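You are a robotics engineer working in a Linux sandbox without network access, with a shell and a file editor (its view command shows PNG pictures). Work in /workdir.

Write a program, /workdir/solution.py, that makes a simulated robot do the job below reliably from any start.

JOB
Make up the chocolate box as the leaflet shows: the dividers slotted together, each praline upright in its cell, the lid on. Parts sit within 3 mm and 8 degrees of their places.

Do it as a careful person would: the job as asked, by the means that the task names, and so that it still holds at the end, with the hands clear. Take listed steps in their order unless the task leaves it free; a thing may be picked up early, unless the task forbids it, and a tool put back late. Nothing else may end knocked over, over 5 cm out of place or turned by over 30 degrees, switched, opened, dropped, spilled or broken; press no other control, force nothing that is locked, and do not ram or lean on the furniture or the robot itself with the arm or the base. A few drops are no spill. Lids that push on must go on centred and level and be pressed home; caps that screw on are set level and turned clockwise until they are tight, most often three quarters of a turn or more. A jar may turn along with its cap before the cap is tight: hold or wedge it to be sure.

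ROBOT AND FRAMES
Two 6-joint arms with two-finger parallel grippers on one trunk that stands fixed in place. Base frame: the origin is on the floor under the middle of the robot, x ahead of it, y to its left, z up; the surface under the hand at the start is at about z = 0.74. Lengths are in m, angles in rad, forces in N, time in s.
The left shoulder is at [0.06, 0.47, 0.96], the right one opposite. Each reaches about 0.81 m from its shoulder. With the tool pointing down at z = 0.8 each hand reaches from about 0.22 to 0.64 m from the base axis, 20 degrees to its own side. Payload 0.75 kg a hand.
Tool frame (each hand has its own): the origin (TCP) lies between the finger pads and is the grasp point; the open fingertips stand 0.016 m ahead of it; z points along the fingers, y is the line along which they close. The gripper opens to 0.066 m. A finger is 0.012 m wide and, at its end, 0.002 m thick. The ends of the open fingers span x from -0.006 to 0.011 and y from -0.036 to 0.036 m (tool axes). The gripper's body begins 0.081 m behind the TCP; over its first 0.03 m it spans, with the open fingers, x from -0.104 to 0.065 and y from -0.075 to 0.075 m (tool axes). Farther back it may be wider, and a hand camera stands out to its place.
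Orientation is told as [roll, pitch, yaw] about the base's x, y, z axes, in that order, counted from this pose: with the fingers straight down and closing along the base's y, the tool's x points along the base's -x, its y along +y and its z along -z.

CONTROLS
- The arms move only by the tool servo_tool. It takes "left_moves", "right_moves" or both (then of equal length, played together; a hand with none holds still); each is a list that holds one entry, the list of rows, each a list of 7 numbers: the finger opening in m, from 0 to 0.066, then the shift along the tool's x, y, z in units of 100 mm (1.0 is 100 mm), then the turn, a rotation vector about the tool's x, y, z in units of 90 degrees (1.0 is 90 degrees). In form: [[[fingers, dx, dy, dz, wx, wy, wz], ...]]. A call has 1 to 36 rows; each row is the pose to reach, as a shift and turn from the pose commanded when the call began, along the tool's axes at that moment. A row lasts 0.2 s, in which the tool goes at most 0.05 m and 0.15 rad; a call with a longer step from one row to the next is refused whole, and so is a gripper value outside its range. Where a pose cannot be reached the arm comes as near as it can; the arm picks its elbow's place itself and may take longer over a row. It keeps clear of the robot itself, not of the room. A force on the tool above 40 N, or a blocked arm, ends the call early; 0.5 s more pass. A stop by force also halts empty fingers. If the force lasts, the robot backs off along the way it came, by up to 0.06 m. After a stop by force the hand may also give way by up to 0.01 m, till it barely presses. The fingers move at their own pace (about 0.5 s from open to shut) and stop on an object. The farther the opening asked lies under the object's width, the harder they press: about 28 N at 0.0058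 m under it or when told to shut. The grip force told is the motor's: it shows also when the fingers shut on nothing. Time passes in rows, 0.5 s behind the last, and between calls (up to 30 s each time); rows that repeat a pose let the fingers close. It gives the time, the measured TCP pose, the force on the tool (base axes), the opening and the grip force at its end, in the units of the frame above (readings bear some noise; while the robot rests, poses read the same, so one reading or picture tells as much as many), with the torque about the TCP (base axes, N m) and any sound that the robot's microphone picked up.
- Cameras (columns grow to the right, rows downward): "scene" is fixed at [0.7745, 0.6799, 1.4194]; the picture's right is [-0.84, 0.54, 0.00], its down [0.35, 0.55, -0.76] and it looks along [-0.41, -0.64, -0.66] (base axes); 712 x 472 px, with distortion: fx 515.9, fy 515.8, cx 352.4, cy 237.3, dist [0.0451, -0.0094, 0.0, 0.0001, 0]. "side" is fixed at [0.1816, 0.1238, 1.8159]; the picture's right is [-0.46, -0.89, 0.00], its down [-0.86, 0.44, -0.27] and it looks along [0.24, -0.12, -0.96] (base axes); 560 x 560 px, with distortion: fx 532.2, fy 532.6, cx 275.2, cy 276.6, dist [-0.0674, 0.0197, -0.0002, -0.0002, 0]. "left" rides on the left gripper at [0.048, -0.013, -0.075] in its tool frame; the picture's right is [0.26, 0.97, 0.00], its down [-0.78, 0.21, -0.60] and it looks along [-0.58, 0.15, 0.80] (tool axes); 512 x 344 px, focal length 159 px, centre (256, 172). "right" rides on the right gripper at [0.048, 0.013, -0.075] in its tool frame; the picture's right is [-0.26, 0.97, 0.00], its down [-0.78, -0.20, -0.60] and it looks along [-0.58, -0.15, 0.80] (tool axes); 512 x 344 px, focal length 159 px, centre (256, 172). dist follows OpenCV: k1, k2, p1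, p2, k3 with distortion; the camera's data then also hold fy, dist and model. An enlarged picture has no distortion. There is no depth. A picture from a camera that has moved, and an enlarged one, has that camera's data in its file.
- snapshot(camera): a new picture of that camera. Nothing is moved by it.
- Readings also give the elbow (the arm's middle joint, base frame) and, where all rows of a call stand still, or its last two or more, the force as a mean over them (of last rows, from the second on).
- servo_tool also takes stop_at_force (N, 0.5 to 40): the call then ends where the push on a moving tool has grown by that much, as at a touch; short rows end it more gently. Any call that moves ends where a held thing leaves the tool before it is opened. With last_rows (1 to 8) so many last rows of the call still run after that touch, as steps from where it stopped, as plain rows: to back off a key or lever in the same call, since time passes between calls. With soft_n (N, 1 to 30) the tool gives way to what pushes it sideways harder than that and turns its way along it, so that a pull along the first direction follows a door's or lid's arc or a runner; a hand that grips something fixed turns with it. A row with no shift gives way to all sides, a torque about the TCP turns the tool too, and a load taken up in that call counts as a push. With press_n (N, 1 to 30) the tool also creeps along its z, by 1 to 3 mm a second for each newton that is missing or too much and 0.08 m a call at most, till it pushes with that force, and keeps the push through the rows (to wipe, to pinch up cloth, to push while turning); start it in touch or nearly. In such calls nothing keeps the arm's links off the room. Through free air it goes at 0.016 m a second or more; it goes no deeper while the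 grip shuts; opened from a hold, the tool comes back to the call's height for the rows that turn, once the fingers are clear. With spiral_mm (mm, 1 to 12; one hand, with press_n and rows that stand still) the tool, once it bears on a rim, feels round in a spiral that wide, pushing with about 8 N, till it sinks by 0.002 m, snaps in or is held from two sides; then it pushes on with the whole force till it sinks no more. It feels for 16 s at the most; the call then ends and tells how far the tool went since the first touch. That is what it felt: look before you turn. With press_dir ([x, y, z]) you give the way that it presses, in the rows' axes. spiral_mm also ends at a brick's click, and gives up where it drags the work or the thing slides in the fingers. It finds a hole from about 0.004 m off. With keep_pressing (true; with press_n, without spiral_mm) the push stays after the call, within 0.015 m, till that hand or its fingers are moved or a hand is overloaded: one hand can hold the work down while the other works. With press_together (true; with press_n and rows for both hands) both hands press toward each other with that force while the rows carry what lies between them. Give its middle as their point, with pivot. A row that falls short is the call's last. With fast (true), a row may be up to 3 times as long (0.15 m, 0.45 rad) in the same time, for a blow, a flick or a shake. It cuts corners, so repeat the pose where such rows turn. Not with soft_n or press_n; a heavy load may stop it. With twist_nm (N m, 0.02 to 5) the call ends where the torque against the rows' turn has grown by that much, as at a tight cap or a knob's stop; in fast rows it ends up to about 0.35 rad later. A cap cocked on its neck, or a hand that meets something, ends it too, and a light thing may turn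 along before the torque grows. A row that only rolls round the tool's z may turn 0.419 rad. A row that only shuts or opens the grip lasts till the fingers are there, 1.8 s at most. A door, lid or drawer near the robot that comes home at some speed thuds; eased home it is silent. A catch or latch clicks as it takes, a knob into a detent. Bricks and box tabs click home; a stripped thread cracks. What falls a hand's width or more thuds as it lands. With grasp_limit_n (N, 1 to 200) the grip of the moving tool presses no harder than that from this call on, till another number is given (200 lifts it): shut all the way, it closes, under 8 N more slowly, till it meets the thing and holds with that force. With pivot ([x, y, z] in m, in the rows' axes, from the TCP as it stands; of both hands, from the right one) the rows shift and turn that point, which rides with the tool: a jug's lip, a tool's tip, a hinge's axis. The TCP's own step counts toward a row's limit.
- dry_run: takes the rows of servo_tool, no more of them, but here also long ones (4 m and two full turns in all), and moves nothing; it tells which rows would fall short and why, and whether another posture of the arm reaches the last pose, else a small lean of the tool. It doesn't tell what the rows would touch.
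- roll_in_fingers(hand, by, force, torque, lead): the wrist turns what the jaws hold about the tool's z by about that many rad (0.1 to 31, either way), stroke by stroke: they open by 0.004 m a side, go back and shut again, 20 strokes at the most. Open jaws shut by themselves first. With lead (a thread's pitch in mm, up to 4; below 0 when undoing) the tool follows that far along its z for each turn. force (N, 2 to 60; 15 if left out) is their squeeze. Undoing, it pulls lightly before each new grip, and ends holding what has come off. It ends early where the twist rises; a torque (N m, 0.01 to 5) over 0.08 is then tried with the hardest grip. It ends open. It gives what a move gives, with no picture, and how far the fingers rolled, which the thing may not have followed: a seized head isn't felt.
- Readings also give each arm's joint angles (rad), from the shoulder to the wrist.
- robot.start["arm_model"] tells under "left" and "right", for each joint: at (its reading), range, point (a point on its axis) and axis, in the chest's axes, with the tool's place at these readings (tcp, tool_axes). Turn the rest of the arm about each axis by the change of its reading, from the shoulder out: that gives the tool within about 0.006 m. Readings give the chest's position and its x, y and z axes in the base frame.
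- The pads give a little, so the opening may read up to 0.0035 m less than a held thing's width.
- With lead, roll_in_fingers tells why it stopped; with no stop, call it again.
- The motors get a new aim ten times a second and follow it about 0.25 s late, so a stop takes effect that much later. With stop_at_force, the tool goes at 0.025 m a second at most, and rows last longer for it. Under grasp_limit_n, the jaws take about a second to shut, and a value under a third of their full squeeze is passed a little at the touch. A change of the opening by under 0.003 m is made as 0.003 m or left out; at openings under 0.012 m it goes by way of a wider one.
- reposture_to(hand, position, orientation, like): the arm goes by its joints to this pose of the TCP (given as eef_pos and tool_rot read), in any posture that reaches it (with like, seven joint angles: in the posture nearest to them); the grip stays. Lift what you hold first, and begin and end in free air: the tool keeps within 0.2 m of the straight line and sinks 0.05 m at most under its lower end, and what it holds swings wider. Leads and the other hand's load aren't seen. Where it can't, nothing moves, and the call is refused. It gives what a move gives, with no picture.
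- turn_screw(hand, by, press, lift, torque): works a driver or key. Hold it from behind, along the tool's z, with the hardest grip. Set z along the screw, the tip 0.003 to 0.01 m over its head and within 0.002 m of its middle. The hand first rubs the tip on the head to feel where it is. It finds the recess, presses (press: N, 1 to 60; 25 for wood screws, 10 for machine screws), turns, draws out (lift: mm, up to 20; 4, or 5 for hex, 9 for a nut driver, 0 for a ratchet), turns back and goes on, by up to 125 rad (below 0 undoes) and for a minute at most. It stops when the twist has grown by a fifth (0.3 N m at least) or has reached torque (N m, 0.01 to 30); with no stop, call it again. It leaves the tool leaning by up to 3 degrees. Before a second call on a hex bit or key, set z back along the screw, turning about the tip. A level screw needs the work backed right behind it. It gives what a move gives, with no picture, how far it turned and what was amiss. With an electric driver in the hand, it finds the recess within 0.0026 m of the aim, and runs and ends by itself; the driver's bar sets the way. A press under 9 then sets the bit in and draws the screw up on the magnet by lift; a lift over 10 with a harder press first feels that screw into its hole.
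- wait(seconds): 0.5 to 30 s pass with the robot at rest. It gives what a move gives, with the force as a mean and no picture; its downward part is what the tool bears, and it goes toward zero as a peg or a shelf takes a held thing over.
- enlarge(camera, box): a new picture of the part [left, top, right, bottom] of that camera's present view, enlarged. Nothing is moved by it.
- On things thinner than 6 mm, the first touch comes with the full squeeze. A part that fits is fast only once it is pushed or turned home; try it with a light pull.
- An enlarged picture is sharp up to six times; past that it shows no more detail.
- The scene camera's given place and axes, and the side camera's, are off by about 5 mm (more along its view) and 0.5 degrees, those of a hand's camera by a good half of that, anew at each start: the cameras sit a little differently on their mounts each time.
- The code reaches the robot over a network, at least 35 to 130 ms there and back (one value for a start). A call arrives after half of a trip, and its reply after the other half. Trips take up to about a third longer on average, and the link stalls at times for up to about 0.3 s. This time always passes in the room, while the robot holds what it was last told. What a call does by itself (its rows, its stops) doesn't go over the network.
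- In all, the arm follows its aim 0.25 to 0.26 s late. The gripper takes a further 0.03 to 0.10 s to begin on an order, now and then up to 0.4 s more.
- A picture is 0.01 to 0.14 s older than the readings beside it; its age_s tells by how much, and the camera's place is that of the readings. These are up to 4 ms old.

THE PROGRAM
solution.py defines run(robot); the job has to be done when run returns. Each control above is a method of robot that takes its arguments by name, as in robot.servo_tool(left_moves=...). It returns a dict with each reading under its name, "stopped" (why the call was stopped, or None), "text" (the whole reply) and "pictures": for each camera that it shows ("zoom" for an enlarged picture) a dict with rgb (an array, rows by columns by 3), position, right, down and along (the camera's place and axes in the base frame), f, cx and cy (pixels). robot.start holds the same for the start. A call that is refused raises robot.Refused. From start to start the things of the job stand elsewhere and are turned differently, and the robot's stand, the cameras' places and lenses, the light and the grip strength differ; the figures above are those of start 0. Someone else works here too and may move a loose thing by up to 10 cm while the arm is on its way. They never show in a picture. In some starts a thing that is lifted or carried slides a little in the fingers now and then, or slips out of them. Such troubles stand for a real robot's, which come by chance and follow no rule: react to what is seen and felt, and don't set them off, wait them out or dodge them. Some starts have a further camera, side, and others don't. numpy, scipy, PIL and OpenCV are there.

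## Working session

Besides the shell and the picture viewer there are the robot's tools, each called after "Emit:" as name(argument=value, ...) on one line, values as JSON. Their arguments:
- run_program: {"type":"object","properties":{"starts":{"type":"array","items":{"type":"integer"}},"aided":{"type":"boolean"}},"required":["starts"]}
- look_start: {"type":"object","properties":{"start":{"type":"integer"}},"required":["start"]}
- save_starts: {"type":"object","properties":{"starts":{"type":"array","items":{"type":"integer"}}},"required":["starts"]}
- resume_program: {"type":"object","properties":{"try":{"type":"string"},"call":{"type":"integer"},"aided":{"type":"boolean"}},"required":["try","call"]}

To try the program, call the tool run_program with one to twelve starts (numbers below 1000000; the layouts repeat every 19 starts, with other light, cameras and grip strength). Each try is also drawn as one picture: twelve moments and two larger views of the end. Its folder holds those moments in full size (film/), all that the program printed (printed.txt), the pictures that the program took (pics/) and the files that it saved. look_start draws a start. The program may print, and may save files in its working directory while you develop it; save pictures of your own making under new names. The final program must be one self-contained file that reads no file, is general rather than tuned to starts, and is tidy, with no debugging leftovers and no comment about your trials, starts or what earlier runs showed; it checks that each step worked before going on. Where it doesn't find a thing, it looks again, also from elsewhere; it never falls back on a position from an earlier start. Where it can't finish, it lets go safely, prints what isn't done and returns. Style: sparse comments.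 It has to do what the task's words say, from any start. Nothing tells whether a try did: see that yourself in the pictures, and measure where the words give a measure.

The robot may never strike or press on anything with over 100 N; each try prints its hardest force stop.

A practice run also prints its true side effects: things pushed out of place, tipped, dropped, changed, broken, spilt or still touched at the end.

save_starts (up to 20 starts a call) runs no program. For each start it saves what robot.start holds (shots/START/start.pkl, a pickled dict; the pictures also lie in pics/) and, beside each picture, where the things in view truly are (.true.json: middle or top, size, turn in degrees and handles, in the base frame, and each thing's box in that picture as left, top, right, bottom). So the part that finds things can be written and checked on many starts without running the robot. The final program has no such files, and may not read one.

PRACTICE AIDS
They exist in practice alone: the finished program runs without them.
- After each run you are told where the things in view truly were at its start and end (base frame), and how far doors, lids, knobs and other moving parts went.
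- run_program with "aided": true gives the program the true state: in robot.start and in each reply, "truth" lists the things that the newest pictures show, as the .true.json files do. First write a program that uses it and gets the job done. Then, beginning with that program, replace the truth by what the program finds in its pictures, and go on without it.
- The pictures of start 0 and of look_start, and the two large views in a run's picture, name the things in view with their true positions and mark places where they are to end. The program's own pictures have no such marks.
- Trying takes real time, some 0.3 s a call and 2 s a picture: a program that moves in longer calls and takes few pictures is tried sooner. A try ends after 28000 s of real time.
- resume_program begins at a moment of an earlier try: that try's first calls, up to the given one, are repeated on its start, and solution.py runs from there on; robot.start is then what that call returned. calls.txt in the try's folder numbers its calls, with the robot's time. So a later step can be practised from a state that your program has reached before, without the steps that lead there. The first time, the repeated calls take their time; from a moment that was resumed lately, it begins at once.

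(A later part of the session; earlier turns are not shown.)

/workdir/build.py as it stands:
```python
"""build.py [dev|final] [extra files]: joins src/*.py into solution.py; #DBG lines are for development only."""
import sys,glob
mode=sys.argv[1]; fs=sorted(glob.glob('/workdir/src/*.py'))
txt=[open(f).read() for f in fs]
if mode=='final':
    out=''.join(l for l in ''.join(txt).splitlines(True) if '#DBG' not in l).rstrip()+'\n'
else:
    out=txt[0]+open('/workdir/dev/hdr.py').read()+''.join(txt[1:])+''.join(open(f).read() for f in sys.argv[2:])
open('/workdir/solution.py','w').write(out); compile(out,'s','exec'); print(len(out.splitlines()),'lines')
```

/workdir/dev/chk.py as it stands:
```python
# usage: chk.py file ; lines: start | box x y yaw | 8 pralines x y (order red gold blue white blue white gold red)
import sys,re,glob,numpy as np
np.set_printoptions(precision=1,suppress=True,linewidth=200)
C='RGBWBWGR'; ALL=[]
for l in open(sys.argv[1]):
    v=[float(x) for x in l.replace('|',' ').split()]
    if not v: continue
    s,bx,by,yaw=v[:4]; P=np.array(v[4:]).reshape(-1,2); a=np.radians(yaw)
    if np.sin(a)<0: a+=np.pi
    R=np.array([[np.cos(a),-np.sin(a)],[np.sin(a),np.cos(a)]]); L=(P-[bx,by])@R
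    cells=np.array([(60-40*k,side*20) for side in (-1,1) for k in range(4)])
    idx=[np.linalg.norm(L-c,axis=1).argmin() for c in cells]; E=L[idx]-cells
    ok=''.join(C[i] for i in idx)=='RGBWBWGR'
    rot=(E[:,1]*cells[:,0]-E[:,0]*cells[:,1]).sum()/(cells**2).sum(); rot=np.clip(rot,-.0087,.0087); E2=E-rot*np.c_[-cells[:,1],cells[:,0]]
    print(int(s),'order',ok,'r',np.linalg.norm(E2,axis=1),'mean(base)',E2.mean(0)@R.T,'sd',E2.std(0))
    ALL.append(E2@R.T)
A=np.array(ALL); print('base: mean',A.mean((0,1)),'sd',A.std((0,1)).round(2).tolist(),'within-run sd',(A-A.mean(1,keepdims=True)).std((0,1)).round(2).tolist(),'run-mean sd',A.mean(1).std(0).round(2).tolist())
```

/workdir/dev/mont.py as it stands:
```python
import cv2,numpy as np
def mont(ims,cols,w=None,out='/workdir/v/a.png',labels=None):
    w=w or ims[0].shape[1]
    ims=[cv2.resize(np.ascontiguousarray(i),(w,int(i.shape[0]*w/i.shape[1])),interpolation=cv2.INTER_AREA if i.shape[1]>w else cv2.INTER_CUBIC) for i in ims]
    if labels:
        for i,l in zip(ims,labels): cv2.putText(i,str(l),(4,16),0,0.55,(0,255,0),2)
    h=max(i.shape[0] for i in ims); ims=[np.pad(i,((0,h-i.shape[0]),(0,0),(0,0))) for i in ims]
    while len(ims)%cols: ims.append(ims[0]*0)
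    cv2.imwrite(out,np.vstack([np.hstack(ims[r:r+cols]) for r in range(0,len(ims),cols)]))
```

Emit:
run_program(starts=[169,170,171,172,173,174,175,176,177,178,179,180])

```text
start 169: the program ran to its end; ended at 702 s after 589 calls; force stops 0; side effects: none; picture: runs/041_start169/film.png
truly, at the start (base frame, m): chocolate box middle [0.468, 0.045, 0.755], turned -76.0 degrees; long divider middle [0.515, 0.274, 0.756], turned -90.0 degrees; short divider middle [0.444, 0.354, 0.756], turned -90.0 degrees; short divider middle [0.445, 0.234, 0.756], turned -90.0 degrees; short divider middle [0.381, 0.223, 0.756], turned -90.0 degrees; red praline middle [0.391, -0.405, 0.756], turned -91.0 degrees; gold praline middle [0.355, -0.149, 0.756], turned 134.0 degrees; blue praline middle [0.391, -0.323, 0.757], turned 24.0 degrees; white praline middle [0.269, -0.178, 0.756], turned -49.0 degrees; blue praline middle [0.501, -0.304, 0.757], turned -111.0 degrees; white praline middle [0.466, -0.378, 0.756], turned -84.0 degrees; gold praline middle [0.522, -0.177, 0.756], turned -111.0 degrees; red praline middle [0.454, -0.214, 0.756], turned -31.0 degrees; chocolate box lid middle [0.373, 0.399, 0.765], turned 83.0 degrees; chocolate box parts board middle [0.4, 0.293, 0.746], turned -90.0 degrees; chocolate box parts board middle [0.396, -0.278, 0.743], turned -93.0 degrees
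truly, at the end (base frame, m): chocolate box middle [0.296, 0.031, 0.755], turned -67.0 degrees; long divider middle [0.297, 0.032, 0.753], turned -68.0 degrees; short divider middle [0.281, 0.069, 0.753], turned 23.0 degrees; short divider middle [0.312, -0.005, 0.753], turned 23.0 degrees; short divider middle [0.296, 0.032, 0.753], turned 23.0 degrees; red praline middle [0.292, 0.093, 0.753], turned -22.0 degrees; gold praline middle [0.308, 0.058, 0.753], turned 157.0 degrees; blue praline middle [0.322, 0.02, 0.754], turned 61.0 degrees; white praline middle [0.338, -0.017, 0.753], turned -41.0 degrees; blue praline middle [0.256, 0.077, 0.754], turned -13.0 degrees; white praline middle [0.27, 0.041, 0.753], turned -32.0 degrees; gold praline middle [0.285, 0.005, 0.753], turned -116.0 degrees; red praline middle [0.3, -0.032, 0.753], turned 7.0 degrees; chocolate box lid middle [0.297, 0.032, 0.776], turned -67.0 degrees; chocolate box parts board middle [0.398, 0.294, 0.746], turned -90.0 degrees; chocolate box parts board middle [0.396, -0.278, 0.743], turned -93.0 degrees
The chocolate box is made up.

start 170: the program ran to its end; ended at 811 s after 690 calls; force stops 0; side effects: none; picture: runs/041_start170/film.png
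truly, at the start (base frame, m): chocolate box middle [0.489, 0.163, 0.755], turned 78.0 degrees; long divider middle [0.556, 0.431, 0.756], turned -89.0 degrees; short divider middle [0.484, 0.509, 0.756], turned -89.0 degrees; short divider middle [0.487, 0.389, 0.756], turned -89.0 degrees; short divider middle [0.422, 0.378, 0.756], turned -89.0 degrees; red praline middle [0.383, -0.045, 0.756], turned 37.0 degrees; gold praline middle [0.434, -0.232, 0.756], turned 74.0 degrees; blue praline middle [0.53, -0.025, 0.757], turned 117.0 degrees; white praline middle [0.469, -0.028, 0.756], turned -58.0 degrees; blue praline middle [0.322, 0.029, 0.75], turned -91.0 degrees; white praline middle [0.333, -0.275, 0.756], turned 135.0 degrees; gold praline middle [0.557, -0.154, 0.756], turned -17.0 degrees; red praline middle [0.443, 0.01, 0.75], turned 117.0 degrees; chocolate box lid middle [0.34, 0.374, 0.765], turned -101.0 degrees; chocolate box parts board middle [0.423, -0.144, 0.743], turned -91.0 degrees; chocolate box parts board middle [0.441, 0.448, 0.746], turned -89.0 degrees
truly, at the end (base frame, m): chocolate box middle [0.363, 0.087, 0.755], turned 149.0 degrees; long divider middle [0.363, 0.086, 0.753], turned -30.0 degrees; short divider middle [0.397, 0.066, 0.753], turned -121.0 degrees; short divider middle [0.363, 0.087, 0.754], turned 59.0 degrees; short divider middle [0.329, 0.106, 0.753], turned 59.0 degrees; red praline middle [0.321, 0.133, 0.753], turned 84.0 degrees; gold praline middle [0.355, 0.114, 0.753], turned 104.0 degrees; blue praline middle [0.391, 0.094, 0.754], turned 132.0 degrees; white praline middle [0.336, 0.08, 0.753], turned -45.0 degrees; blue praline middle [0.301, 0.1, 0.754], turned 73.0 degrees; white praline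 middle [0.426, 0.073, 0.753], turned 120.0 degrees; gold praline middle [0.37, 0.06, 0.753], turned 13.0 degrees; red praline middle [0.404, 0.039, 0.753], turned 73.0 degrees; chocolate box lid middle [0.362, 0.086, 0.776], turned -31.0 degrees; chocolate box parts board middle [0.441, 0.448, 0.746], turned -89.0 degrees; chocolate box parts board middle [0.423, -0.144, 0.743], turned -91.0 degrees
The chocolate box is made up.

start 171: the program ran to its end; ended at 716 s after 594 calls; force stops 0; side effects: none; picture: runs/041_start171/film.png
truly, at the start (base frame, m): chocolate box middle [0.457, 0.015, 0.755], turned -112.0 degrees; long divider middle [0.558, 0.288, 0.756], turned -102.0 degrees; short divider middle [0.506, 0.38, 0.756], turned -102.0 degrees; short divider middle [0.481, 0.263, 0.756], turned -102.0 degrees; short divider middle [0.416, 0.267, 0.756], turned -102.0 degrees; red praline middle [0.374, -0.179, 0.756], turned -118.0 degrees; gold praline middle [0.29, -0.15, 0.753], turned -178.0 degrees; blue praline middle [0.31, -0.216, 0.757], turned -153.0 degrees; white praline middle [0.507, -0.338, 0.756], turned 77.0 degrees; blue praline middle [0.583, -0.22, 0.757], turned -34.0 degrees; white praline middle [0.521, -0.279, 0.756], turned 93.0 degrees; gold praline middle [0.326, -0.328, 0.756], turned 179.0 degrees; red praline middle [0.418, -0.289, 0.756], turned 136.0 degrees; chocolate box lid middle [0.354, 0.351, 0.765], turned -102.0 degrees; chocolate box parts board middle [0.456, -0.265, 0.743], turned -77.0 degrees; chocolate box parts board middle [0.45, 0.331, 0.746], turned -102.0 degrees
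truly, at the end (base frame, m): chocolate box middle [0.316, 0.024, 0.755], turned -91.0 degrees; long divider middle [0.315, 0.024, 0.754], turned -91.0 degrees; short divider middle [0.316, 0.024, 0.753], turned -1.0 degrees; short divider middle [0.315, -0.017, 0.753], turned 179.0 degrees; short divider middle [0.316, 0.064, 0.753], turned 180.0 degrees; red praline middle [0.296, -0.036, 0.753], turned -119.0 degrees; gold praline middle [0.296, 0.004, 0.753], turned 126.0 degrees; blue praline middle [0.336, 0.003, 0.754], turned -154.0 degrees; white praline middle [0.335, -0.037, 0.753], turned 107.0 degrees; blue praline middle [0.297, 0.083, 0.754], turned 40.0 degrees; white praline middle [0.296, 0.044, 0.753], turned 107.0 degrees; gold praline middle [0.336, 0.043, 0.753], turned -167.0 degrees; red praline middle [0.337, 0.083, 0.753], turned 166.0 degrees; chocolate box lid middle [0.315, 0.024, 0.776], turned -91.0 degrees; chocolate box parts board middle [0.449, 0.331, 0.746], turned -102.0 degrees; chocolate box parts board middle [0.456, -0.265, 0.743], turned -77.0 degrees
The chocolate box is made up.

start 172: the program ran to its end; ended at 617 s after 551 calls; force stops 0; side effects: none; picture: runs/041_start172/film.png
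truly, at the start (base frame, m): chocolate box middle [0.522, 0.037, 0.755], turned 97.0 degrees; long divider middle [0.62, 0.272, 0.756], turned -90.0 degrees; short divider middle [0.55, 0.352, 0.756], turned -90.0 degrees; short divider middle [0.551, 0.232, 0.756], turned -90.0 degrees; short divider middle [0.486, 0.222, 0.756], turned -90.0 degrees; red praline middle [0.489, -0.145, 0.75], turned 105.0 degrees; gold praline middle [0.549, -0.206, 0.756], turned -149.0 degrees; blue praline middle [0.435, -0.294, 0.757], turned 80.0 degrees; white praline middle [0.358, -0.25, 0.756], turned 101.0 degrees; blue praline middle [0.5, -0.248, 0.757], turned 15.0 degrees; white praline middle [0.557, -0.425, 0.756], turned 144.0 degrees; gold praline middle [0.415, -0.351, 0.756], turned 154.0 degrees; red praline middle [0.41, -0.233, 0.756], turned 51.0 degrees; chocolate box lid middle [0.424, 0.406, 0.765], turned -96.0 degrees; chocolate box parts board middle [0.507, -0.302, 0.743], turned -89.0 degrees; chocolate box parts board middle [0.505, 0.292, 0.746], turned -90.0 degrees
truly, at the end (base frame, m): chocolate box middle [0.35, 0.045, 0.755], turned 86.0 degrees; long divider middle [0.35, 0.045, 0.744], turned -89.0 degrees; short divider middle [0.55, 0.352, 0.756], turned -90.0 degrees; short divider middle [0.55, 0.232, 0.756], turned -90.0 degrees; short divider middle [0.351, 0.045, 0.755], turned 177.0 degrees; red praline middle [0.489, -0.145, 0.75], turned 105.0 degrees; gold praline middle [0.549, -0.206, 0.756], turned -149.0 degrees; blue praline middle [0.435, -0.294, 0.757], turned 80.0 degrees; white praline middle [0.358, -0.25, 0.756], turned 101.0 degrees; blue praline middle [0.5, -0.248, 0.757], turned 15.0 degrees; white praline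 middle [0.557, -0.425, 0.756], turned 144.0 degrees; gold praline middle [0.415, -0.351, 0.756], turned 154.0 degrees; red praline middle [0.41, -0.233, 0.756], turned 51.0 degrees; chocolate box lid middle [0.424, 0.407, 0.765], turned -96.0 degrees; chocolate box parts board middle [0.507, -0.302, 0.743], turned -89.0 degrees; chocolate box parts board middle [0.505, 0.292, 0.746], turned -90.0 degrees
Stopped: a divider could not be set. Not done: short divider 1, short divider 2, short divider 3, the pralines, checking the filling, the lid.

start 173: the program ran to its end; ended at 777 s after 654 calls; force stops 0; side effects: none; picture: runs/041_start173/film.png
truly, at the start (base frame, m): chocolate box middle [0.465, 0.044, 0.755], turned -91.0 degrees; long divider middle [0.55, 0.292, 0.756], turned -90.0 degrees; short divider middle [0.48, 0.372, 0.756], turned -90.0 degrees; short divider middle [0.479, 0.252, 0.756], turned -90.0 degrees; short divider middle [0.414, 0.243, 0.756], turned -90.0 degrees; red praline middle [0.318, -0.335, 0.756], turned 123.0 degrees; gold praline middle [0.449, -0.388, 0.753], turned -113.0 degrees; blue praline middle [0.52, -0.281, 0.757], turned -40.0 degrees; white praline middle [0.332, -0.274, 0.756], turned 103.0 degrees; blue praline middle [0.396, -0.355, 0.757], turned -33.0 degrees; white praline middle [0.313, -0.232, 0.756], turned -174.0 degrees; gold praline middle [0.435, -0.196, 0.756], turned -34.0 degrees; red praline middle [0.586, -0.277, 0.756], turned 94.0 degrees; chocolate box lid middle [0.312, 0.249, 0.764], turned 93.0 degrees; chocolate box parts board middle [0.448, -0.24, 0.743], turned -90.0 degrees; chocolate box parts board middle [0.435, 0.313, 0.746], turned -90.0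 degrees
truly, at the end (base frame, m): chocolate box middle [0.314, 0.024, 0.755], turned -91.0 degrees; long divider middle [0.314, 0.023, 0.753], turned -91.0 degrees; short divider middle [0.315, 0.023, 0.753], turned 179.0 degrees; short divider middle [0.315, 0.063, 0.753], turned 179.0 degrees; short divider middle [0.314, -0.017, 0.753], turned 179.0 degrees; red praline middle [0.335, 0.082, 0.753], turned -174.0 degrees; gold praline middle [0.294, 0.004, 0.753], turned -153.0 degrees; blue praline middle [0.296, 0.083, 0.754], turned 34.0 degrees; white praline middle [0.333, -0.037, 0.753], turned 117.0 degrees; blue praline middle [0.334, 0.003, 0.754], turned -3.0 degrees; white praline middle [0.295, 0.043, 0.753], turned 169.0 degrees; gold praline middle [0.336, 0.043, 0.753], turned -19.0 degrees; red praline middle [0.294, -0.037, 0.753], turned 153.0 degrees; chocolate box lid middle [0.313, 0.024, 0.776], turned -91.0 degrees; chocolate box parts board middle [0.43, 0.313, 0.746], turned -90.0 degrees; chocolate box parts board middle [0.448, -0.24, 0.743], turned -90.0 degrees
The chocolate box is made up.

start 174: the program ran to its end; ended at 876 s after 712 calls; force stops 0; side effects: none; picture: runs/041_start174/film.png
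truly, at the start (base frame, m): chocolate box middle [0.515, 0.121, 0.755], turned 157.0 degrees; long divider middle [0.574, 0.383, 0.756], turned -86.0 degrees; short divider middle [0.499, 0.457, 0.756], turned -86.0 degrees; short divider middle [0.507, 0.338, 0.756], turned -86.0 degrees; short divider middle [0.443, 0.323, 0.756], turned -86.0 degrees; red praline middle [0.27, -0.236, 0.751], turned 93.0 degrees; gold praline middle [0.491, -0.261, 0.756], turned 99.0 degrees; blue praline middle [0.329, -0.06, 0.757], turned -134.0 degrees; white praline middle [0.466, -0.023, 0.75], turned -46.0 degrees; blue praline middle [0.56, -0.239, 0.757], turned 115.0 degrees; white praline middle [0.394, -0.108, 0.756], turned 106.0 degrees; gold praline middle [0.41, -0.236, 0.756], turned -143.0 degrees; red praline middle [0.367, -0.323, 0.756], turned 57.0 degrees; chocolate box lid middle [0.36, 0.387, 0.765], turned -86.0 degrees; chocolate box parts board middle [0.451, -0.199, 0.743], turned -95.0 degrees; chocolate box parts board middle [0.458, 0.394, 0.746], turned -86.0 degrees
truly, at the end (base frame, m): chocolate box middle [0.364, 0.059, 0.755], turned 150.0 degrees; long divider middle [0.364, 0.059, 0.753], turned -29.0 degrees; short divider middle [0.364, 0.059, 0.753], turned 61.0 degrees; short divider middle [0.4, 0.039, 0.753], turned 60.0 degrees; short divider middle [0.33, 0.078, 0.753], turned 61.0 degrees; red praline middle [0.406, 0.013, 0.753], turned 137.0 degrees; gold praline middle [0.371, 0.032, 0.753], turned 130.0 degrees; blue praline middle [0.391, 0.067, 0.754], turned -133.0 degrees; white praline middle [0.336, 0.053, 0.753], turned -62.0 degrees; blue praline middle [0.302, 0.071, 0.754], turned 175.0 degrees; white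 praline middle [0.425, 0.047, 0.753], turned 108.0 degrees; gold praline middle [0.357, 0.087, 0.753], turned -111.0 degrees; red praline middle [0.322, 0.107, 0.753], turned 88.0 degrees; chocolate box lid middle [0.364, 0.058, 0.776], turned -30.0 degrees; chocolate box parts board middle [0.459, 0.394, 0.746], turned -86.0 degrees; chocolate box parts board middle [0.451, -0.199, 0.743], turned -95.0 degrees
The chocolate box is made up.

start 175: the program ran to its end; ended at 739 s after 649 calls; force stops 0; side effects: none; picture: runs/041_start175/film.png
truly, at the start (base frame, m): chocolate box middle [0.498, 0.15, 0.755], turned 138.0 degrees; long divider middle [0.539, 0.391, 0.756], turned -93.0 degrees; short divider middle [0.473, 0.474, 0.756], turned -93.0 degrees; short divider middle [0.467, 0.354, 0.756], turned -93.0 degrees; short divider middle [0.402, 0.348, 0.756], turned -93.0 degrees; red praline middle [0.33, -0.011, 0.756], turned 171.0 degrees; gold praline middle [0.404, -0.213, 0.756], turned -50.0 degrees; blue praline middle [0.594, -0.226, 0.757], turned 154.0 degrees; white praline middle [0.414, -0.277, 0.756], turned -54.0 degrees; blue praline middle [0.459, -0.21, 0.757], turned -151.0 degrees; white praline middle [0.39, -0.005, 0.756], turned 64.0 degrees; gold praline middle [0.595, -0.165, 0.756], turned 29.0 degrees; red praline middle [0.544, -0.14, 0.756], turned 108.0 degrees; chocolate box lid middle [0.363, 0.488, 0.765], turned -29.0 degrees; chocolate box parts board middle [0.459, -0.148, 0.743], turned -97.0 degrees; chocolate box parts board middle [0.425, 0.417, 0.746], turned -93.0 degrees
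truly, at the end (base frame, m): chocolate box middle [0.375, 0.083, 0.755], turned 148.0 degrees; long divider middle [0.375, 0.082, 0.753], turned -31.0 degrees; short divider middle [0.41, 0.062, 0.753], turned -122.0 degrees; short divider middle [0.375, 0.083, 0.753], turned 59.0 degrees; short divider middle [0.341, 0.103, 0.753], turned 59.0 degrees; red praline middle [0.333, 0.13, 0.753], turned -175.0 degrees; gold praline middle [0.367, 0.111, 0.753], turned -50.0 degrees; blue praline middle [0.314, 0.098, 0.754], turned -161.0 degrees; white praline middle [0.436, 0.069, 0.753], turned -28.0 degrees; blue praline middle [0.402, 0.091, 0.754], turned -136.0 degrees; white praline middle [0.347, 0.077, 0.753], turned 64.0 degrees; gold praline middle [0.382, 0.057, 0.753], turned 58.0 degrees; red praline middle [0.415, 0.033, 0.753], turned 121.0 degrees; chocolate box lid middle [0.374, 0.083, 0.776], turned -32.0 degrees; chocolate box parts board middle [0.428, 0.416, 0.746], turned -93.0 degrees; chocolate box parts board middle [0.459, -0.148, 0.743], turned -97.0 degrees
The chocolate box is made up.

start 176: the program ran to its end; ended at 790 s after 665 calls; force stops 0; side effects: none; picture: runs/041_start176/film.png
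truly, at the start (base frame, m): chocolate box middle [0.491, 0.096, 0.755], turned -26.0 degrees; long divider middle [0.572, 0.341, 0.756], turned -87.0 degrees; short divider middle [0.497, 0.417, 0.756], turned -87.0 degrees; short divider middle [0.504, 0.297, 0.756], turned -87.0 degrees; short divider middle [0.44, 0.284, 0.756], turned -87.0 degrees; red praline middle [0.36, -0.317, 0.756], turned -16.0 degrees; gold praline middle [0.561, -0.235, 0.756], turned -120.0 degrees; blue praline middle [0.465, -0.129, 0.757], turned 67.0 degrees; white praline middle [0.597, -0.033, 0.75], turned 165.0 degrees; blue praline middle [0.448, -0.336, 0.757], turned 11.0 degrees; white praline middle [0.573, -0.172, 0.756], turned 21.0 degrees; gold praline middle [0.467, -0.278, 0.756], turned -116.0 degrees; red praline middle [0.3, -0.325, 0.756], turned -123.0 degrees; chocolate box lid middle [0.374, 0.418, 0.765], turned -174.0 degrees; chocolate box parts board middle [0.443, -0.208, 0.743], turned -91.0 degrees; chocolate box parts board middle [0.456, 0.355, 0.746], turned -87.0 degrees
truly, at the end (base frame, m): chocolate box middle [0.314, 0.027, 0.755], turned -91.0 degrees; long divider middle [0.315, 0.027, 0.753], turned -91.0 degrees; short divider middle [0.314, 0.027, 0.753], turned 180.0 degrees; short divider middle [0.315, 0.067, 0.754], turned 179.0 degrees; short divider middle [0.314, -0.013, 0.753], turned 178.0 degrees; red praline middle [0.293, -0.034, 0.753], turned -1.0 degrees; gold praline middle [0.294, 0.007, 0.753], turned -105.0 degrees; blue praline middle [0.295, 0.087, 0.754], turned 126.0 degrees; white praline middle [0.295, 0.047, 0.753], turned 134.0 degrees; blue praline middle [0.333, 0.006, 0.754], turned 40.0 degrees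; white praline middle [0.334, -0.033, 0.753], turned 50.0 degrees; gold praline middle [0.334, 0.046, 0.753], turned -101.0 degrees; red praline middle [0.335, 0.087, 0.753], turned -64.0 degrees; chocolate box lid middle [0.314, 0.028, 0.776], turned -91.0 degrees; chocolate box parts board middle [0.454, 0.355, 0.746], turned -87.0 degrees; chocolate box parts board middle [0.443, -0.208, 0.743], turned -91.0 degrees
The chocolate box is made up.

start 177: the program ran to its end; ended at 788 s after 658 calls; force stops 0; side effects: none; picture: runs/041_start177/film.png
truly, at the start (base frame, m): chocolate box middle [0.502, 0.14, 0.755], turned -114.0 degrees; long divider middle [0.613, 0.37, 0.756], turned -90.0 degrees; short divider middle [0.543, 0.45, 0.756], turned -90.0 degrees; short divider middle [0.543, 0.33, 0.756], turned -90.0 degrees; short divider middle [0.478, 0.32, 0.756], turned -90.0 degrees; red praline middle [0.537, -0.17, 0.756], turned 89.0 degrees; gold praline middle [0.356, -0.039, 0.753], turned -109.0 degrees; blue praline middle [0.339, -0.269, 0.755], turned 108.0 degrees; white praline middle [0.6, -0.213, 0.756], turned -158.0 degrees; blue praline middle [0.362, -0.186, 0.757], turned -68.0 degrees; white praline middle [0.46, -0.158, 0.756], turned -105.0 degrees; gold praline middle [0.659, -0.154, 0.753], turned 170.0 degrees; red praline middle [0.483, -0.337, 0.754], turned -6.0 degrees; chocolate box lid middle [0.399, 0.379, 0.765], turned 91.0 degrees; chocolate box parts board middle [0.498, -0.19, 0.743], turned -90.0 degrees; chocolate box parts board middle [0.498, 0.39, 0.746], turned -90.0 degrees
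truly, at the end (base frame, m): chocolate box middle [0.406, 0.069, 0.755], turned -30.0 degrees; long divider middle [0.406, 0.069, 0.753], turned -31.0 degrees; short divider middle [0.406, 0.069, 0.753], turned 60.0 degrees; short divider middle [0.372, 0.089, 0.753], turned 58.0 degrees; short divider middle [0.441, 0.048, 0.754], turned 60.0 degrees; red praline middle [0.365, 0.116, 0.753], turned 131.0 degrees; gold praline middle [0.398, 0.096, 0.753], turned -150.0 degrees; blue praline middle [0.345, 0.083, 0.754], turned -180.0 degrees; white praline middle [0.379, 0.062, 0.753], turned -129.0 degrees; blue praline middle [0.433, 0.076, 0.754], turned -38.0 degrees; white praline middle [0.468, 0.056, 0.753], turned -103.0 degrees; gold praline middle [0.414, 0.042, 0.753], turned -136.0 degrees; red praline middle [0.448, 0.022, 0.753], turned -54.0 degrees; chocolate box lid middle [0.406, 0.069, 0.776], turned -30.0 degrees; chocolate box parts board middle [0.498, 0.39, 0.746], turned -90.0 degrees; chocolate box parts board middle [0.498, -0.19, 0.743], turned -90.0 degrees
The chocolate box is made up.

start 178: the program ran to its end; ended at 962 s after 740 calls; force stops 0; side effects: none; picture: runs/041_start178/film.png
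truly, at the start (base frame, m): chocolate box middle [0.497, 0.159, 0.755], turned -170.0 degrees; long divider middle [0.563, 0.4, 0.756], turned -89.0 degrees; short divider middle [0.492, 0.48, 0.756], turned -89.0 degrees; short divider middle [0.493, 0.36, 0.756], turned -89.0 degrees; short divider middle [0.428, 0.349, 0.756], turned -89.0 degrees; red praline middle [0.461, -0.217, 0.756], turned -42.0 degrees; gold praline middle [0.275, -0.088, 0.752], turned 93.0 degrees; blue praline middle [0.625, -0.021, 0.75], turned -8.0 degrees; white praline middle [0.558, -0.093, 0.756], turned 44.0 degrees; blue praline middle [0.404, -0.15, 0.757], turned -157.0 degrees; white praline middle [0.518, -0.24, 0.756], turned -8.0 degrees; gold praline middle [0.303, -0.133, 0.756], turned -149.0 degrees; red praline middle [0.486, -0.09, 0.756], turned -13.0 degrees; chocolate box lid middle [0.323, 0.502, 0.764], turned 88.0 degrees; chocolate box parts board middle [0.45, -0.163, 0.743], turned -87.0 degrees; chocolate box parts board middle [0.448, 0.419, 0.746], turned -89.0 degrees
truly, at the end (base frame, m): chocolate box middle [0.367, 0.061, 0.755], turned 151.0 degrees; long divider middle [0.367, 0.06, 0.753], turned -29.0 degrees; short divider middle [0.367, 0.061, 0.753], turned -119.0 degrees; short divider middle [0.402, 0.041, 0.753], turned 62.0 degrees; short divider middle [0.332, 0.08, 0.753], turned 61.0 degrees; red praline middle [0.323, 0.107, 0.753], turned 2.0 degrees; gold praline middle [0.375, 0.033, 0.753], turned -134.0 degrees; blue praline middle [0.304, 0.072, 0.754], turned -119.0 degrees; white praline middle [0.34, 0.053, 0.753], turned 68.0 degrees; blue praline middle [0.394, 0.068, 0.754], turned -140.0 degrees; white praline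 middle [0.429, 0.049, 0.753], turned 8.0 degrees; gold praline middle [0.358, 0.088, 0.753], turned -164.0 degrees; red praline middle [0.41, 0.013, 0.753], turned -44.0 degrees; chocolate box lid middle [0.366, 0.061, 0.776], turned -29.0 degrees; chocolate box parts board middle [0.449, 0.419, 0.746], turned -90.0 degrees; chocolate box parts board middle [0.45, -0.163, 0.743], turned -87.0 degrees
The chocolate box is made up.

start 179: the program ran to its end; ended at 761 s after 626 calls; force stops 0; side effects: none; picture: runs/041_start179/film.png
truly, at the start (base frame, m): chocolate box middle [0.507, 0.097, 0.755], turned -91.0 degrees; long divider middle [0.558, 0.419, 0.756], turned -80.0 degrees; short divider middle [0.475, 0.486, 0.756], turned -80.0 degrees; short divider middle [0.495, 0.368, 0.756], turned -80.0 degrees; short divider middle [0.433, 0.347, 0.756], turned -80.0 degrees; red praline middle [0.596, -0.018, 0.754], turned 32.0 degrees; gold praline middle [0.523, -0.171, 0.756], turned 20.0 degrees; blue praline middle [0.292, -0.057, 0.757], turned 137.0 degrees; white praline middle [0.322, -0.097, 0.756], turned -87.0 degrees; blue praline middle [0.568, -0.212, 0.757], turned 167.0 degrees; white praline middle [0.325, -0.231, 0.756], turned 178.0 degrees; gold praline middle [0.366, -0.046, 0.756], turned -95.0 degrees; red praline middle [0.393, -0.205, 0.756], turned 65.0 degrees; chocolate box lid middle [0.364, 0.331, 0.765], turned 91.0 degrees; chocolate box parts board middle [0.453, -0.169, 0.743], turned -83.0 degrees; chocolate box parts board middle [0.441, 0.42, 0.746], turned -80.0 degrees
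truly, at the end (base frame, m): chocolate box middle [0.362, 0.061, 0.755], turned -28.0 degrees; long divider middle [0.362, 0.061, 0.753], turned -28.0 degrees; short divider middle [0.362, 0.061, 0.753], turned 61.0 degrees; short divider middle [0.326, 0.08, 0.753], turned 62.0 degrees; red praline middle [0.405, 0.015, 0.753], turned 10.0 degrees; gold praline middle [0.37, 0.034, 0.753], turned 51.0 degrees; blue praline middle [0.389, 0.069, 0.754], turned 124.0 degrees; white praline middle [0.335, 0.053, 0.753], turned -86.0 degrees; blue praline middle [0.299, 0.072, 0.754], turned -135.0 degrees; white praline middle [0.424, 0.051, 0.753], turned 164.0 degrees; gold praline middle [0.354, 0.087, 0.753], turned -95.0 degrees; red praline middle [0.32, 0.107, 0.753], turned 95.0 degrees; chocolate box lid middle [0.361, 0.061, 0.776], turned -28.0 degrees; chocolate box parts board middle [0.443, 0.42, 0.746], turned -81.0 degrees; chocolate box parts board middle [0.453, -0.169, 0.743], turned -83.0 degrees
The chocolate box is made up.

start 180: the program ran to its end; ended at 709 s after 603 calls; force stops 0; side effects: none; picture: runs/041_start180/film.png
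truly, at the start (base frame, m): chocolate box middle [0.505, 0.096, 0.755], turned 133.0 degrees; long divider middle [0.573, 0.339, 0.756], turned -91.0 degrees; short divider middle [0.504, 0.42, 0.756], turned -91.0 degrees; short divider middle [0.502, 0.3, 0.756], turned -91.0 degrees; short divider middle [0.437, 0.291, 0.756], turned -91.0 degrees; red praline middle [0.464, -0.34, 0.756], turned 32.0 degrees; gold praline middle [0.513, -0.177, 0.756], turned -78.0 degrees; blue praline middle [0.577, -0.276, 0.757], turned -1.0 degrees; white praline middle [0.381, -0.178, 0.756], turned 135.0 degrees; blue praline middle [0.415, -0.28, 0.757], turned -95.0 degrees; white praline middle [0.293, -0.08, 0.756], turned -100.0 degrees; gold praline middle [0.48, -0.126, 0.756], turned 30.0 degrees; red praline middle [0.517, -0.251, 0.756], turned 105.0 degrees; chocolate box lid middle [0.338, 0.328, 0.765], turned -91.0 degrees; chocolate box parts board middle [0.439, -0.205, 0.743], turned -88.0 degrees; chocolate box parts board middle [0.458, 0.361, 0.746], turned -91.0 degrees
truly, at the end (base frame, m): chocolate box middle [0.321, 0.033, 0.755], turned 89.0 degrees; long divider middle [0.321, 0.033, 0.753], turned -91.0 degrees; short divider middle [0.321, 0.032, 0.753], turned 179.0 degrees; short divider middle [0.321, -0.008, 0.753], turned 180.0 degrees; short divider middle [0.321, 0.073, 0.754], turned 180.0 degrees; red praline middle [0.342, 0.093, 0.753], turned 76.0 degrees; gold praline middle [0.342, 0.053, 0.753], turned -64.0 degrees; blue praline middle [0.302, 0.092, 0.754], turned 88.0 degrees; white praline middle [0.339, -0.029, 0.753], turned 134.0 degrees; blue praline middle [0.341, 0.012, 0.754], turned -81.0 degrees; white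 praline middle [0.301, 0.053, 0.753], turned -146.0 degrees; gold praline middle [0.301, 0.013, 0.753], turned 29.0 degrees; red praline middle [0.301, -0.027, 0.753], turned 119.0 degrees; chocolate box lid middle [0.32, 0.033, 0.776], turned -91.0 degrees; chocolate box parts board middle [0.459, 0.361, 0.746], turned -91.0 degrees; chocolate box parts board middle [0.439, -0.205, 0.743], turned -88.0 degrees
The chocolate box is made up.
```

View /workdir/runs/041_start172/film.png

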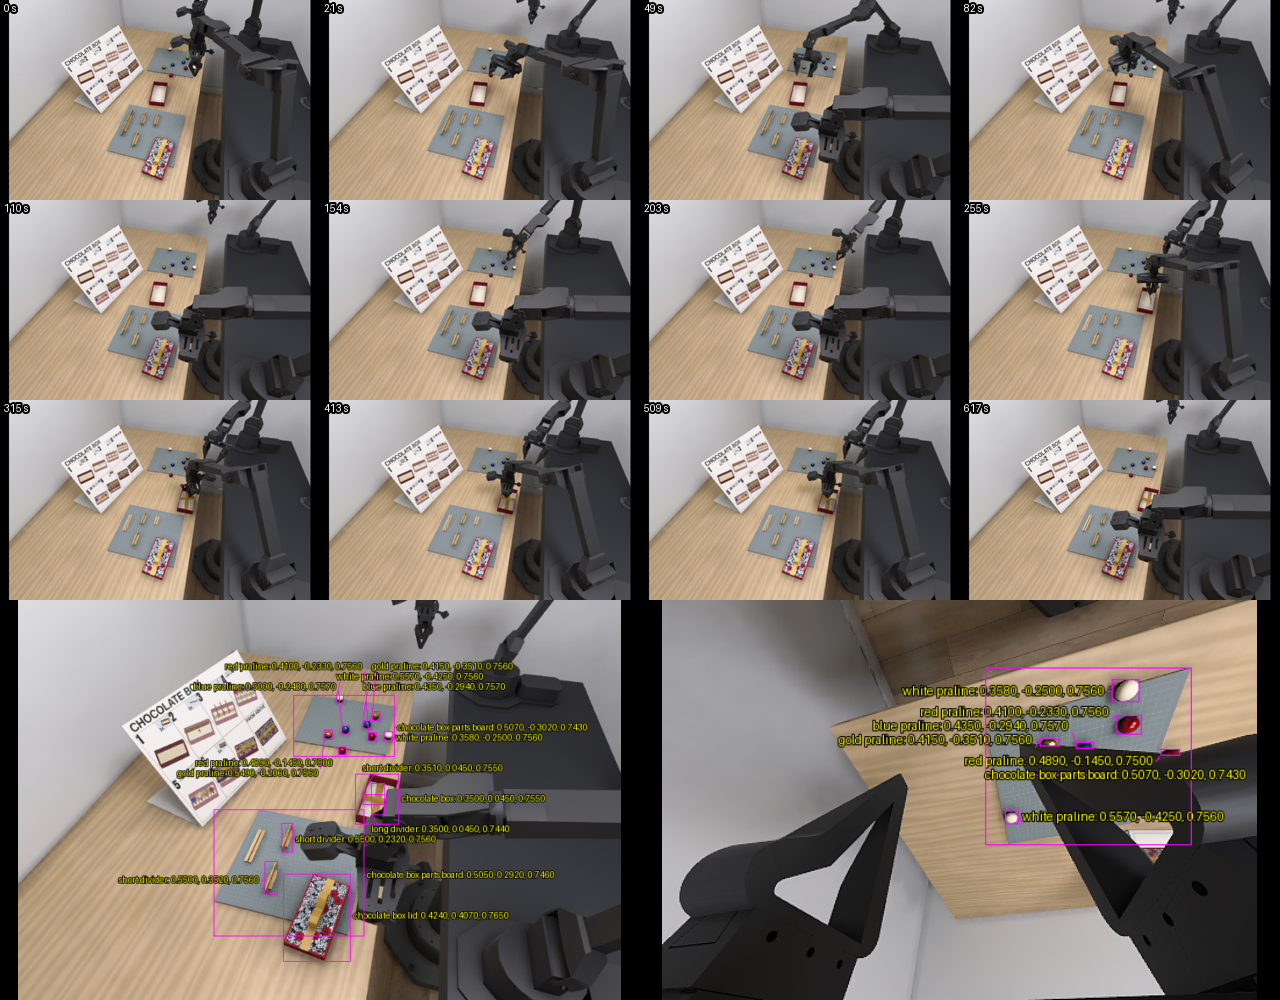

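```bash
cd /workdir && ls runs/041_start172 runs/041_start172/pics | head -30; ls runs/041_start172/pics | wc -l; wc -l runs/041_start172/calls.txt; sed -n 1,5p runs/041_start172/calls.txt | cut -c1-200; cat > dev/r041.txt <<'EOF'
169 296 31 -67 | 292 93 308 58 322 20 338 -17 256 77 270 41 285 5 300 -32
170 363 87 149 | 321 133 355 114 391 94 336 80 301 100 426 73 370 60 404 39
171 316 24 -91 | 296 -36 296 4 336 3 335 -37 297 83 296 44 336 43 337 83
173 314 24 -91 | 335 82 294 4 296 83 333 -37 334 3 295 43 336 43 294 -37
174 364 59 150 | 406 13 371 32 391 67 336 53 302 71 425 47 357 87 322 107
175 375 83 148 | 333 130 367 111 314 98 436 69 402 91 347 77 382 57 415 33
176 314 27 -91 | 293 -34 294 7 295 87 295 47 333 6 334 -33 334 46 335 87
177 406 69 -30 | 365 116 398 96 345 83 379 62 433 76 468 56 414 42 448 22
178 367 61 151 | 323 107 375 33 304 72 340 53 394 68 429 49 358 88 410 13
179 362 61 -28 | 405 15 370 34 389 69 335 53 299 72 424 51 354 87 320 107
180 321 33 89 | 342 93 342 53 302 92 339 -29 341 12 301 53 301 13 301 -27
EOF
python3 dev/chk.py dev/r041.txt
```

```text
runs/041_start172:
calls.txt
film
film.png
pics
printed.txt
solution.py

runs/041_start172/pics:
000_left.json
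000_left.png
000_right.json
000_right.png
000_scene.json
000_scene.png
000_side.json
000_side.png
006_scene.json
006_scene.png
007_side.json
007_side.png
009_zoom.json
009_zoom.png
011_left.json
011_left.png
012_zoom.json
012_zoom.png
014_zoom.json
014_zoom.png
015_left.json
326
551 runs/041_start172/calls.txt
1 0.8 s reposture_to
2 1.6 s reposture_to
3 5.3 s servo_tool
4 7.9 s servo_tool
5 8.0 s snapshot
169 order True r [1.2 1.5 0.2 0.6 2.3 0.8 0.2 0.5] mean(base) [ 0.4 -0.4] sd [0.8 0.6]
170 order True r [1.7 1.  0.6 1.4 0.3 0.4 0.4 0.6] mean(base) [ 0.  -0.4] sd [0.6 0.6]
171 order True r [0.8 0.8 0.8 0.8 1.3 0.4 0.4 0.8] mean(base) [ 0.1 -0.6] sd [0.3 0.3]
173 order True r [1.6 1.8 0.7 0.7 1.6 1.5 0.5 1.7] mean(base) [ 0.6 -1. ] sd [0.4 0.5]
174 order True r [0.8 0.8 0.7 1.1 0.5 1.6 0.5 1.2] mean(base) [-0.3  0.6] sd [0.5 0.5]
175 order True r [1.9 1.5 1.5 0.7 0.9 0.8 1.6 1.7] mean(base) [-0.5  0.2] sd [0.5 1.1]
176 order True r [0.4 0.8 1.1 0.8 0.4 0.8 0.4 1.3] mean(base) [ 0.1 -0.4] sd [0.5 0.5]
177 order True r [0.9 0.9 0.4 0.1 1.3 0.4 0.9 0.6] mean(base) [0.2 0.1] sd [0.4 0.6]
178 order True r [1.1 1.1 0.9 0.7 0.9 0.2 0.8 1.6] mean(base) [-0.4 -0.6] sd [0.6 0.3]
179 order True r [1.3 1.1 0.1 1.  0.7 0.1 0.1 0.3] mean(base) [ 0. -0.] sd [0.6 0.5]
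180 order True r [0.3 0.8 0.8 2.  1.3 0.4 0.4 1. ] mean(base) [ 0.1 -0.5] sd [0.7 0.6]
base: mean [ 0.  -0.3] sd [0.63, 0.75] within-run sd [0.54, 0.61] run-mean sd [0.31, 0.44]
```

```bash
cd /workdir && awk '$2>245 && $2<345' runs/041_start172/calls.txt | tr '\n' ';' | sed 's/servo_tool/sv/g; s/ s / /g'; ls runs/041_start172/pics/*.png | sed 's/.*\///' | tr '\n' ' '
```

```text
160 245.8 sv;161 245.9 enlarge;162 246.7 sv;163 248.3 sv;164 249.4 sv;165 250.6 sv;166 251.8 sv;167 254.6 sv;168 255.6 sv;169 255.7 enlarge;170 255.9 enlarge;171 257.2 sv;172 257.3 enlarge;173 257.4 enlarge;174 258.3 sv;175 260.3 sv;176 261.1 sv;177 263.0 sv;178 263.8 sv;179 264.6 sv;180 264.7 enlarge;181 264.9 enlarge;182 265.7 sv;183 266.8 sv;184 268.8 sv;185 269.6 sv;186 269.7 enlarge;187 269.8 enlarge;188 270.9 sv;189 272.9 sv;190 273.9 sv;191 274.7 sv;192 274.8 enlarge;193 274.9 enlarge;194 275.8 sv;195 276.7 sv;196 277.5 sv;197 278.3 sv;198 279.1 sv;199 280.1 sv;200 282.1 sv;201 283.5 sv;202 283.6 enlarge;203 283.7 enlarge;204 285.2 sv;205 287.1 sv;206 287.9 sv;207 288.0 enlarge;208 289.4 sv;209 289.5 enlarge;210 290.3 sv;211 291.9 sv;212 292.8 sv;213 293.6 sv;214 294.6 sv;215 295.8 sv;216 297.0 sv;217 299.4 sv;218 300.5 sv;219 300.6 enlarge;220 300.7 enlarge;221 302.3 sv;222 303.1 sv;223 303.9 sv;224 304.7 sv;225 304.8 enlarge;226 305.0 enlarge;227 305.9 sv;228 307.1 sv;229 308.0 sv;230 308.9 sv;231 309.7 sv;232 310.5 sv;233 311.3 sv;234 312.1 sv;235 312.9 sv;236 313.7 sv;237 314.6 sv;238 315.4 sv;239 316.2 sv;240 318.4 sv;241 319.2 sv;242 320.1 sv;243 320.9 sv;244 321.7 sv;245 322.9 sv;246 323.0 enlarge;247 323.1 enlarge;248 324.1 sv;249 324.9 sv;250 325.7 sv;251 326.5 sv;252 327.4 sv;253 328.2 sv;254 329.0 sv;255 329.8 sv;256 331.0 sv;257 331.8 sv;258 332.6 sv;259 333.5 sv;260 334.3 sv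;261 335.1 sv;262 336.3 sv;263 337.3 sv;264 339.4 sv;265 340.4 sv;000_left.png 000_right.png 000_scene.png 000_side.png 006_scene.png 007_side.png 009_zoom.png 011_left.png 012_zoom.png 014_zoom.png 015_left.png 016_zoom.png 019_zoom.png 020_left.png 021_zoom.png 023_left.png 024_zoom.png 026_left.png 027_zoom.png 030_left.png 031_zoom.png 033_left.png 034_zoom.png 037_left.png 038_zoom.png 042_zoom.png 043_right.png 044_zoom.png 047_zoom.png 048_right.png 049_zoom.png 051_zoom.png 052_right.png 053_zoom.png 056_right.png 057_zoom.png 060_right.png 061_zoom.png 063_right.png 064_zoom.png 067_right.png 068_zoom.png 070_right.png 071_zoom.png 075_left.png 076_zoom.png 079_left.png 080_zoom.png 084_left.png 086_left.png 089_left.png 091_left.png 093_left.png 096_left.png 098_left.png 100_left.png 104_right.png 106_right.png 108_right.png 111_right.png 113_right.png 115_right.png 117_right.png 120_right.png 124_zoom.png 126_zoom.png 128_zoom.png 131_zoom.png 133_zoom.png 135_zoom.png 138_zoom.png 140_zoom.png 142_zoom.png 145_zoom.png 147_zoom.png 149_zoom.png 152_zoom.png 154_zoom.png 156_zoom.png 159_zoom.png 162_left.png 165_zoom.png 168_zoom.png 178_left.png 180_zoom.png 186_zoom.png 188_zoom.png 197_zoom.png 198_zoom.png 200_zoom.png 201_zoom.png 208_zoom.png 209_zoom.png 215_zoom.png 216_zoom.png 221_zoom.png 222_zoom.png 232_zoom.png 233_zoom.png 237_zoom.png 239_zoom.png 250_zoom.png 251_zoom.png 256_zoom.png 257_zoom.png 278_zoom.png 279_zoom.png 301_zoom.png 302_zoom.png 310_zoom.png 311_zoom.png 320_zoom.png 321_zoom.png 329_zoom.png 330_zoom.png 344_zoom.png 345_zoom.png 354_zoom.png 355_zoom.png 365_zoom.png 366_zoom.png 373_zoom.png 374_zoom.png 388_zoom.png 389_zoom.png 396_zoom.png 397_zoom.png 405_zoom.png 406_zoom.png 413_zoom.png 414_zoom.png 426_zoom.png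 427_zoom.png 438_zoom.png 439_zoom.png 449_zoom.png 450_zoom.png 459_zoom.png 460_zoom.png 471_zoom.png 472_zoom.png 479_zoom.png 480_zoom.png 493_zoom.png 494_zoom.png 504_zoom.png 505_zoom.png 516_zoom.png 517_zoom.png 525_zoom.png 526_zoom.png 537_zoom.png 538_zoom.png 545_zoom.png 546_zoom.png 558_zoom.png 559_zoom.png 566_zoom.png 567_zoom.png 574_zoom.png 575_zoom.png 583_zoom.png 584_zoom.png 
```

```bash
cd /workdir/dev && python3 - <<'EOF'
from mont import *
ns=[197,198,200,201,208,209,215,216,221,222,232,233,250,251,256,257,278,279,301,302]
mont([cv2.imread(f'../runs/041_start172/pics/{n:03d}_zoom.png') for n in ns],4,w=440,labels=ns)
EOF
```

```text
(no output)
```

View /workdir/v/a.png

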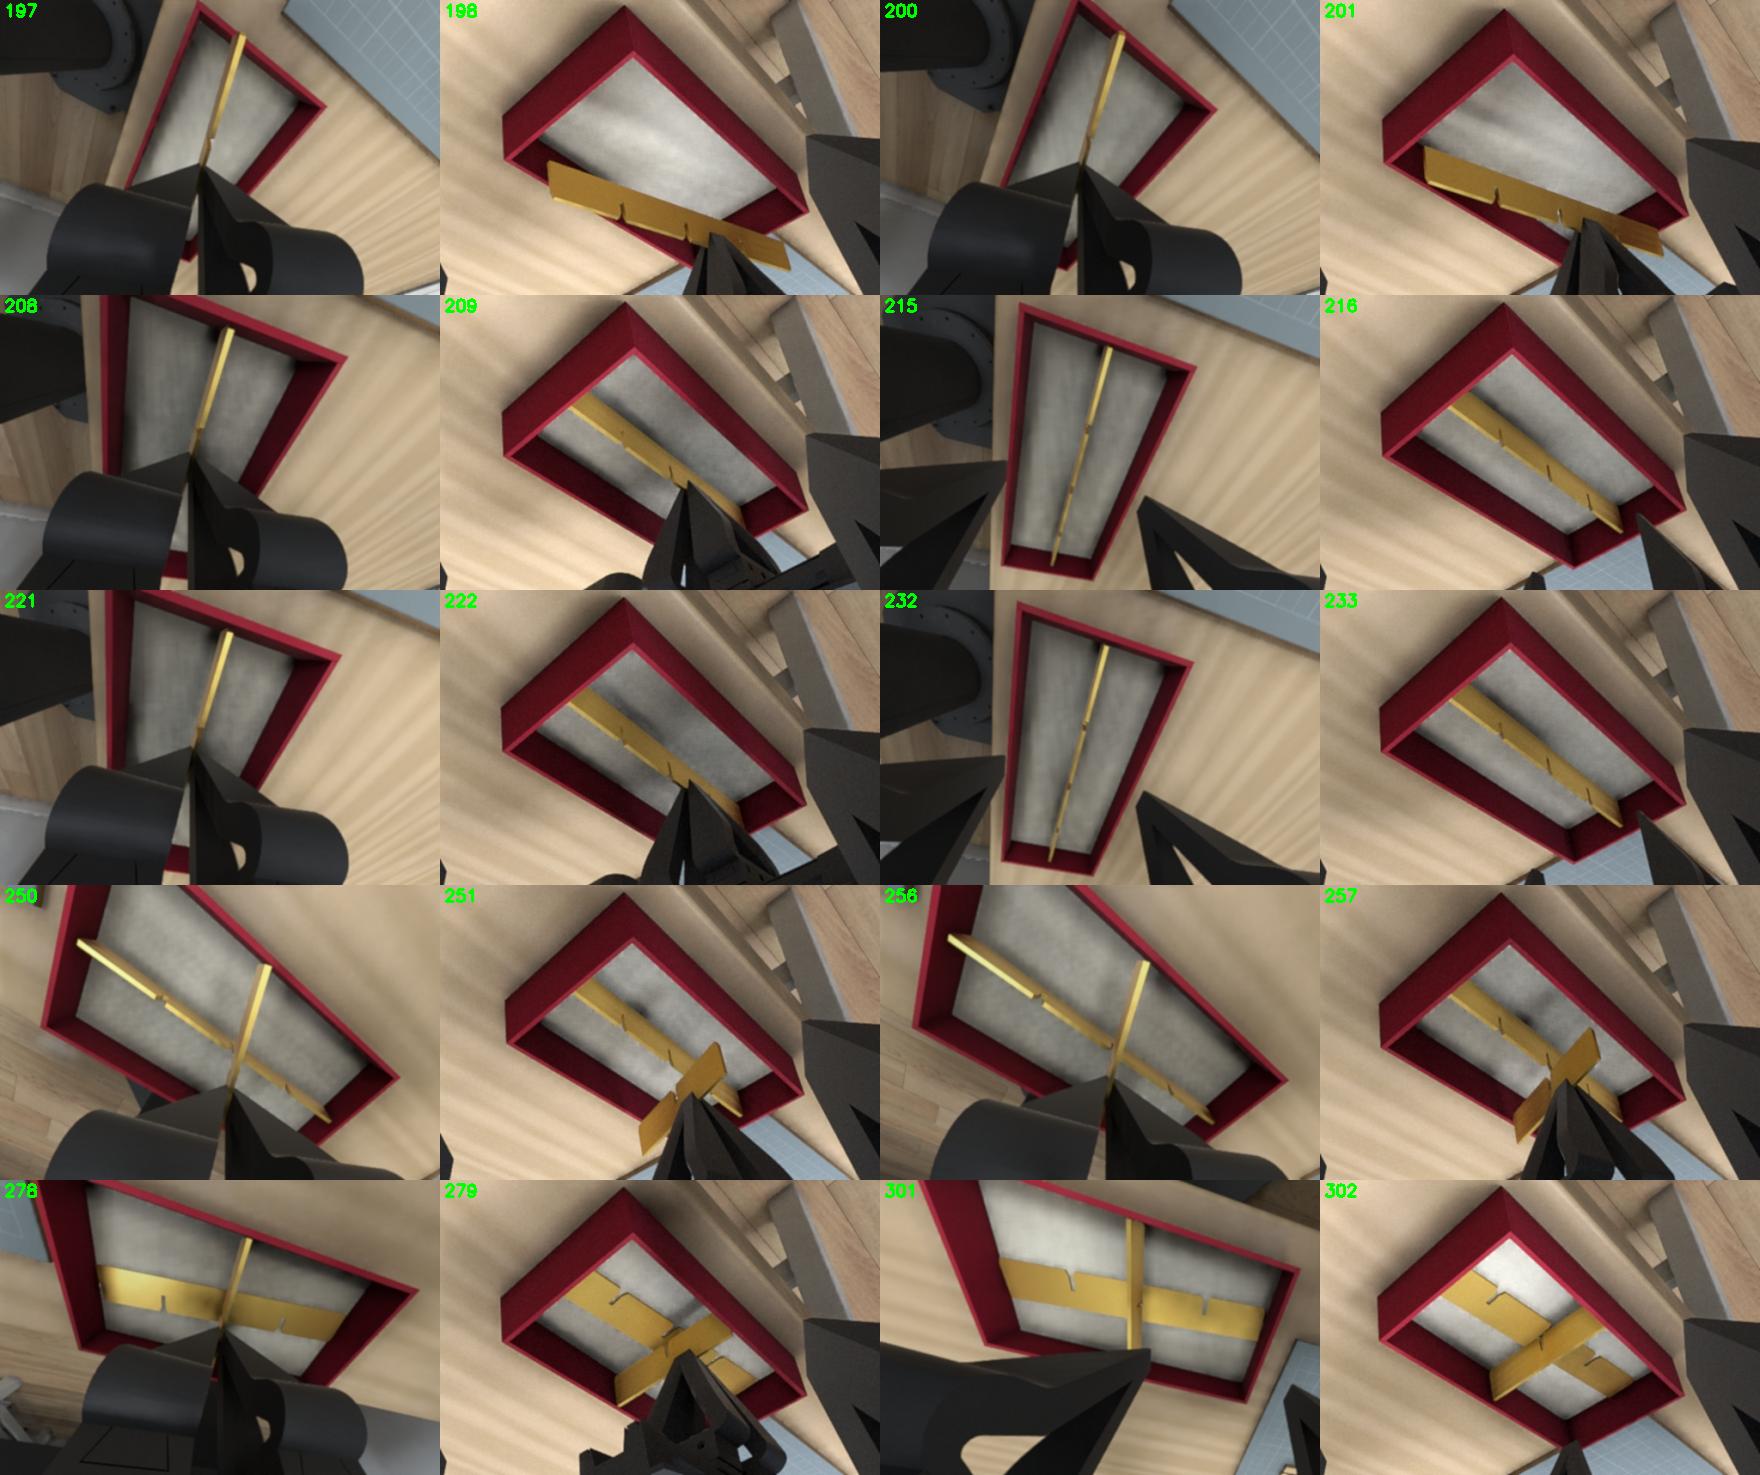

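```bash
cd /workdir && cp solution.py final_v1.py && cp -r src src_v10 && python3 build.py dev
```

```text
2279 lines
```

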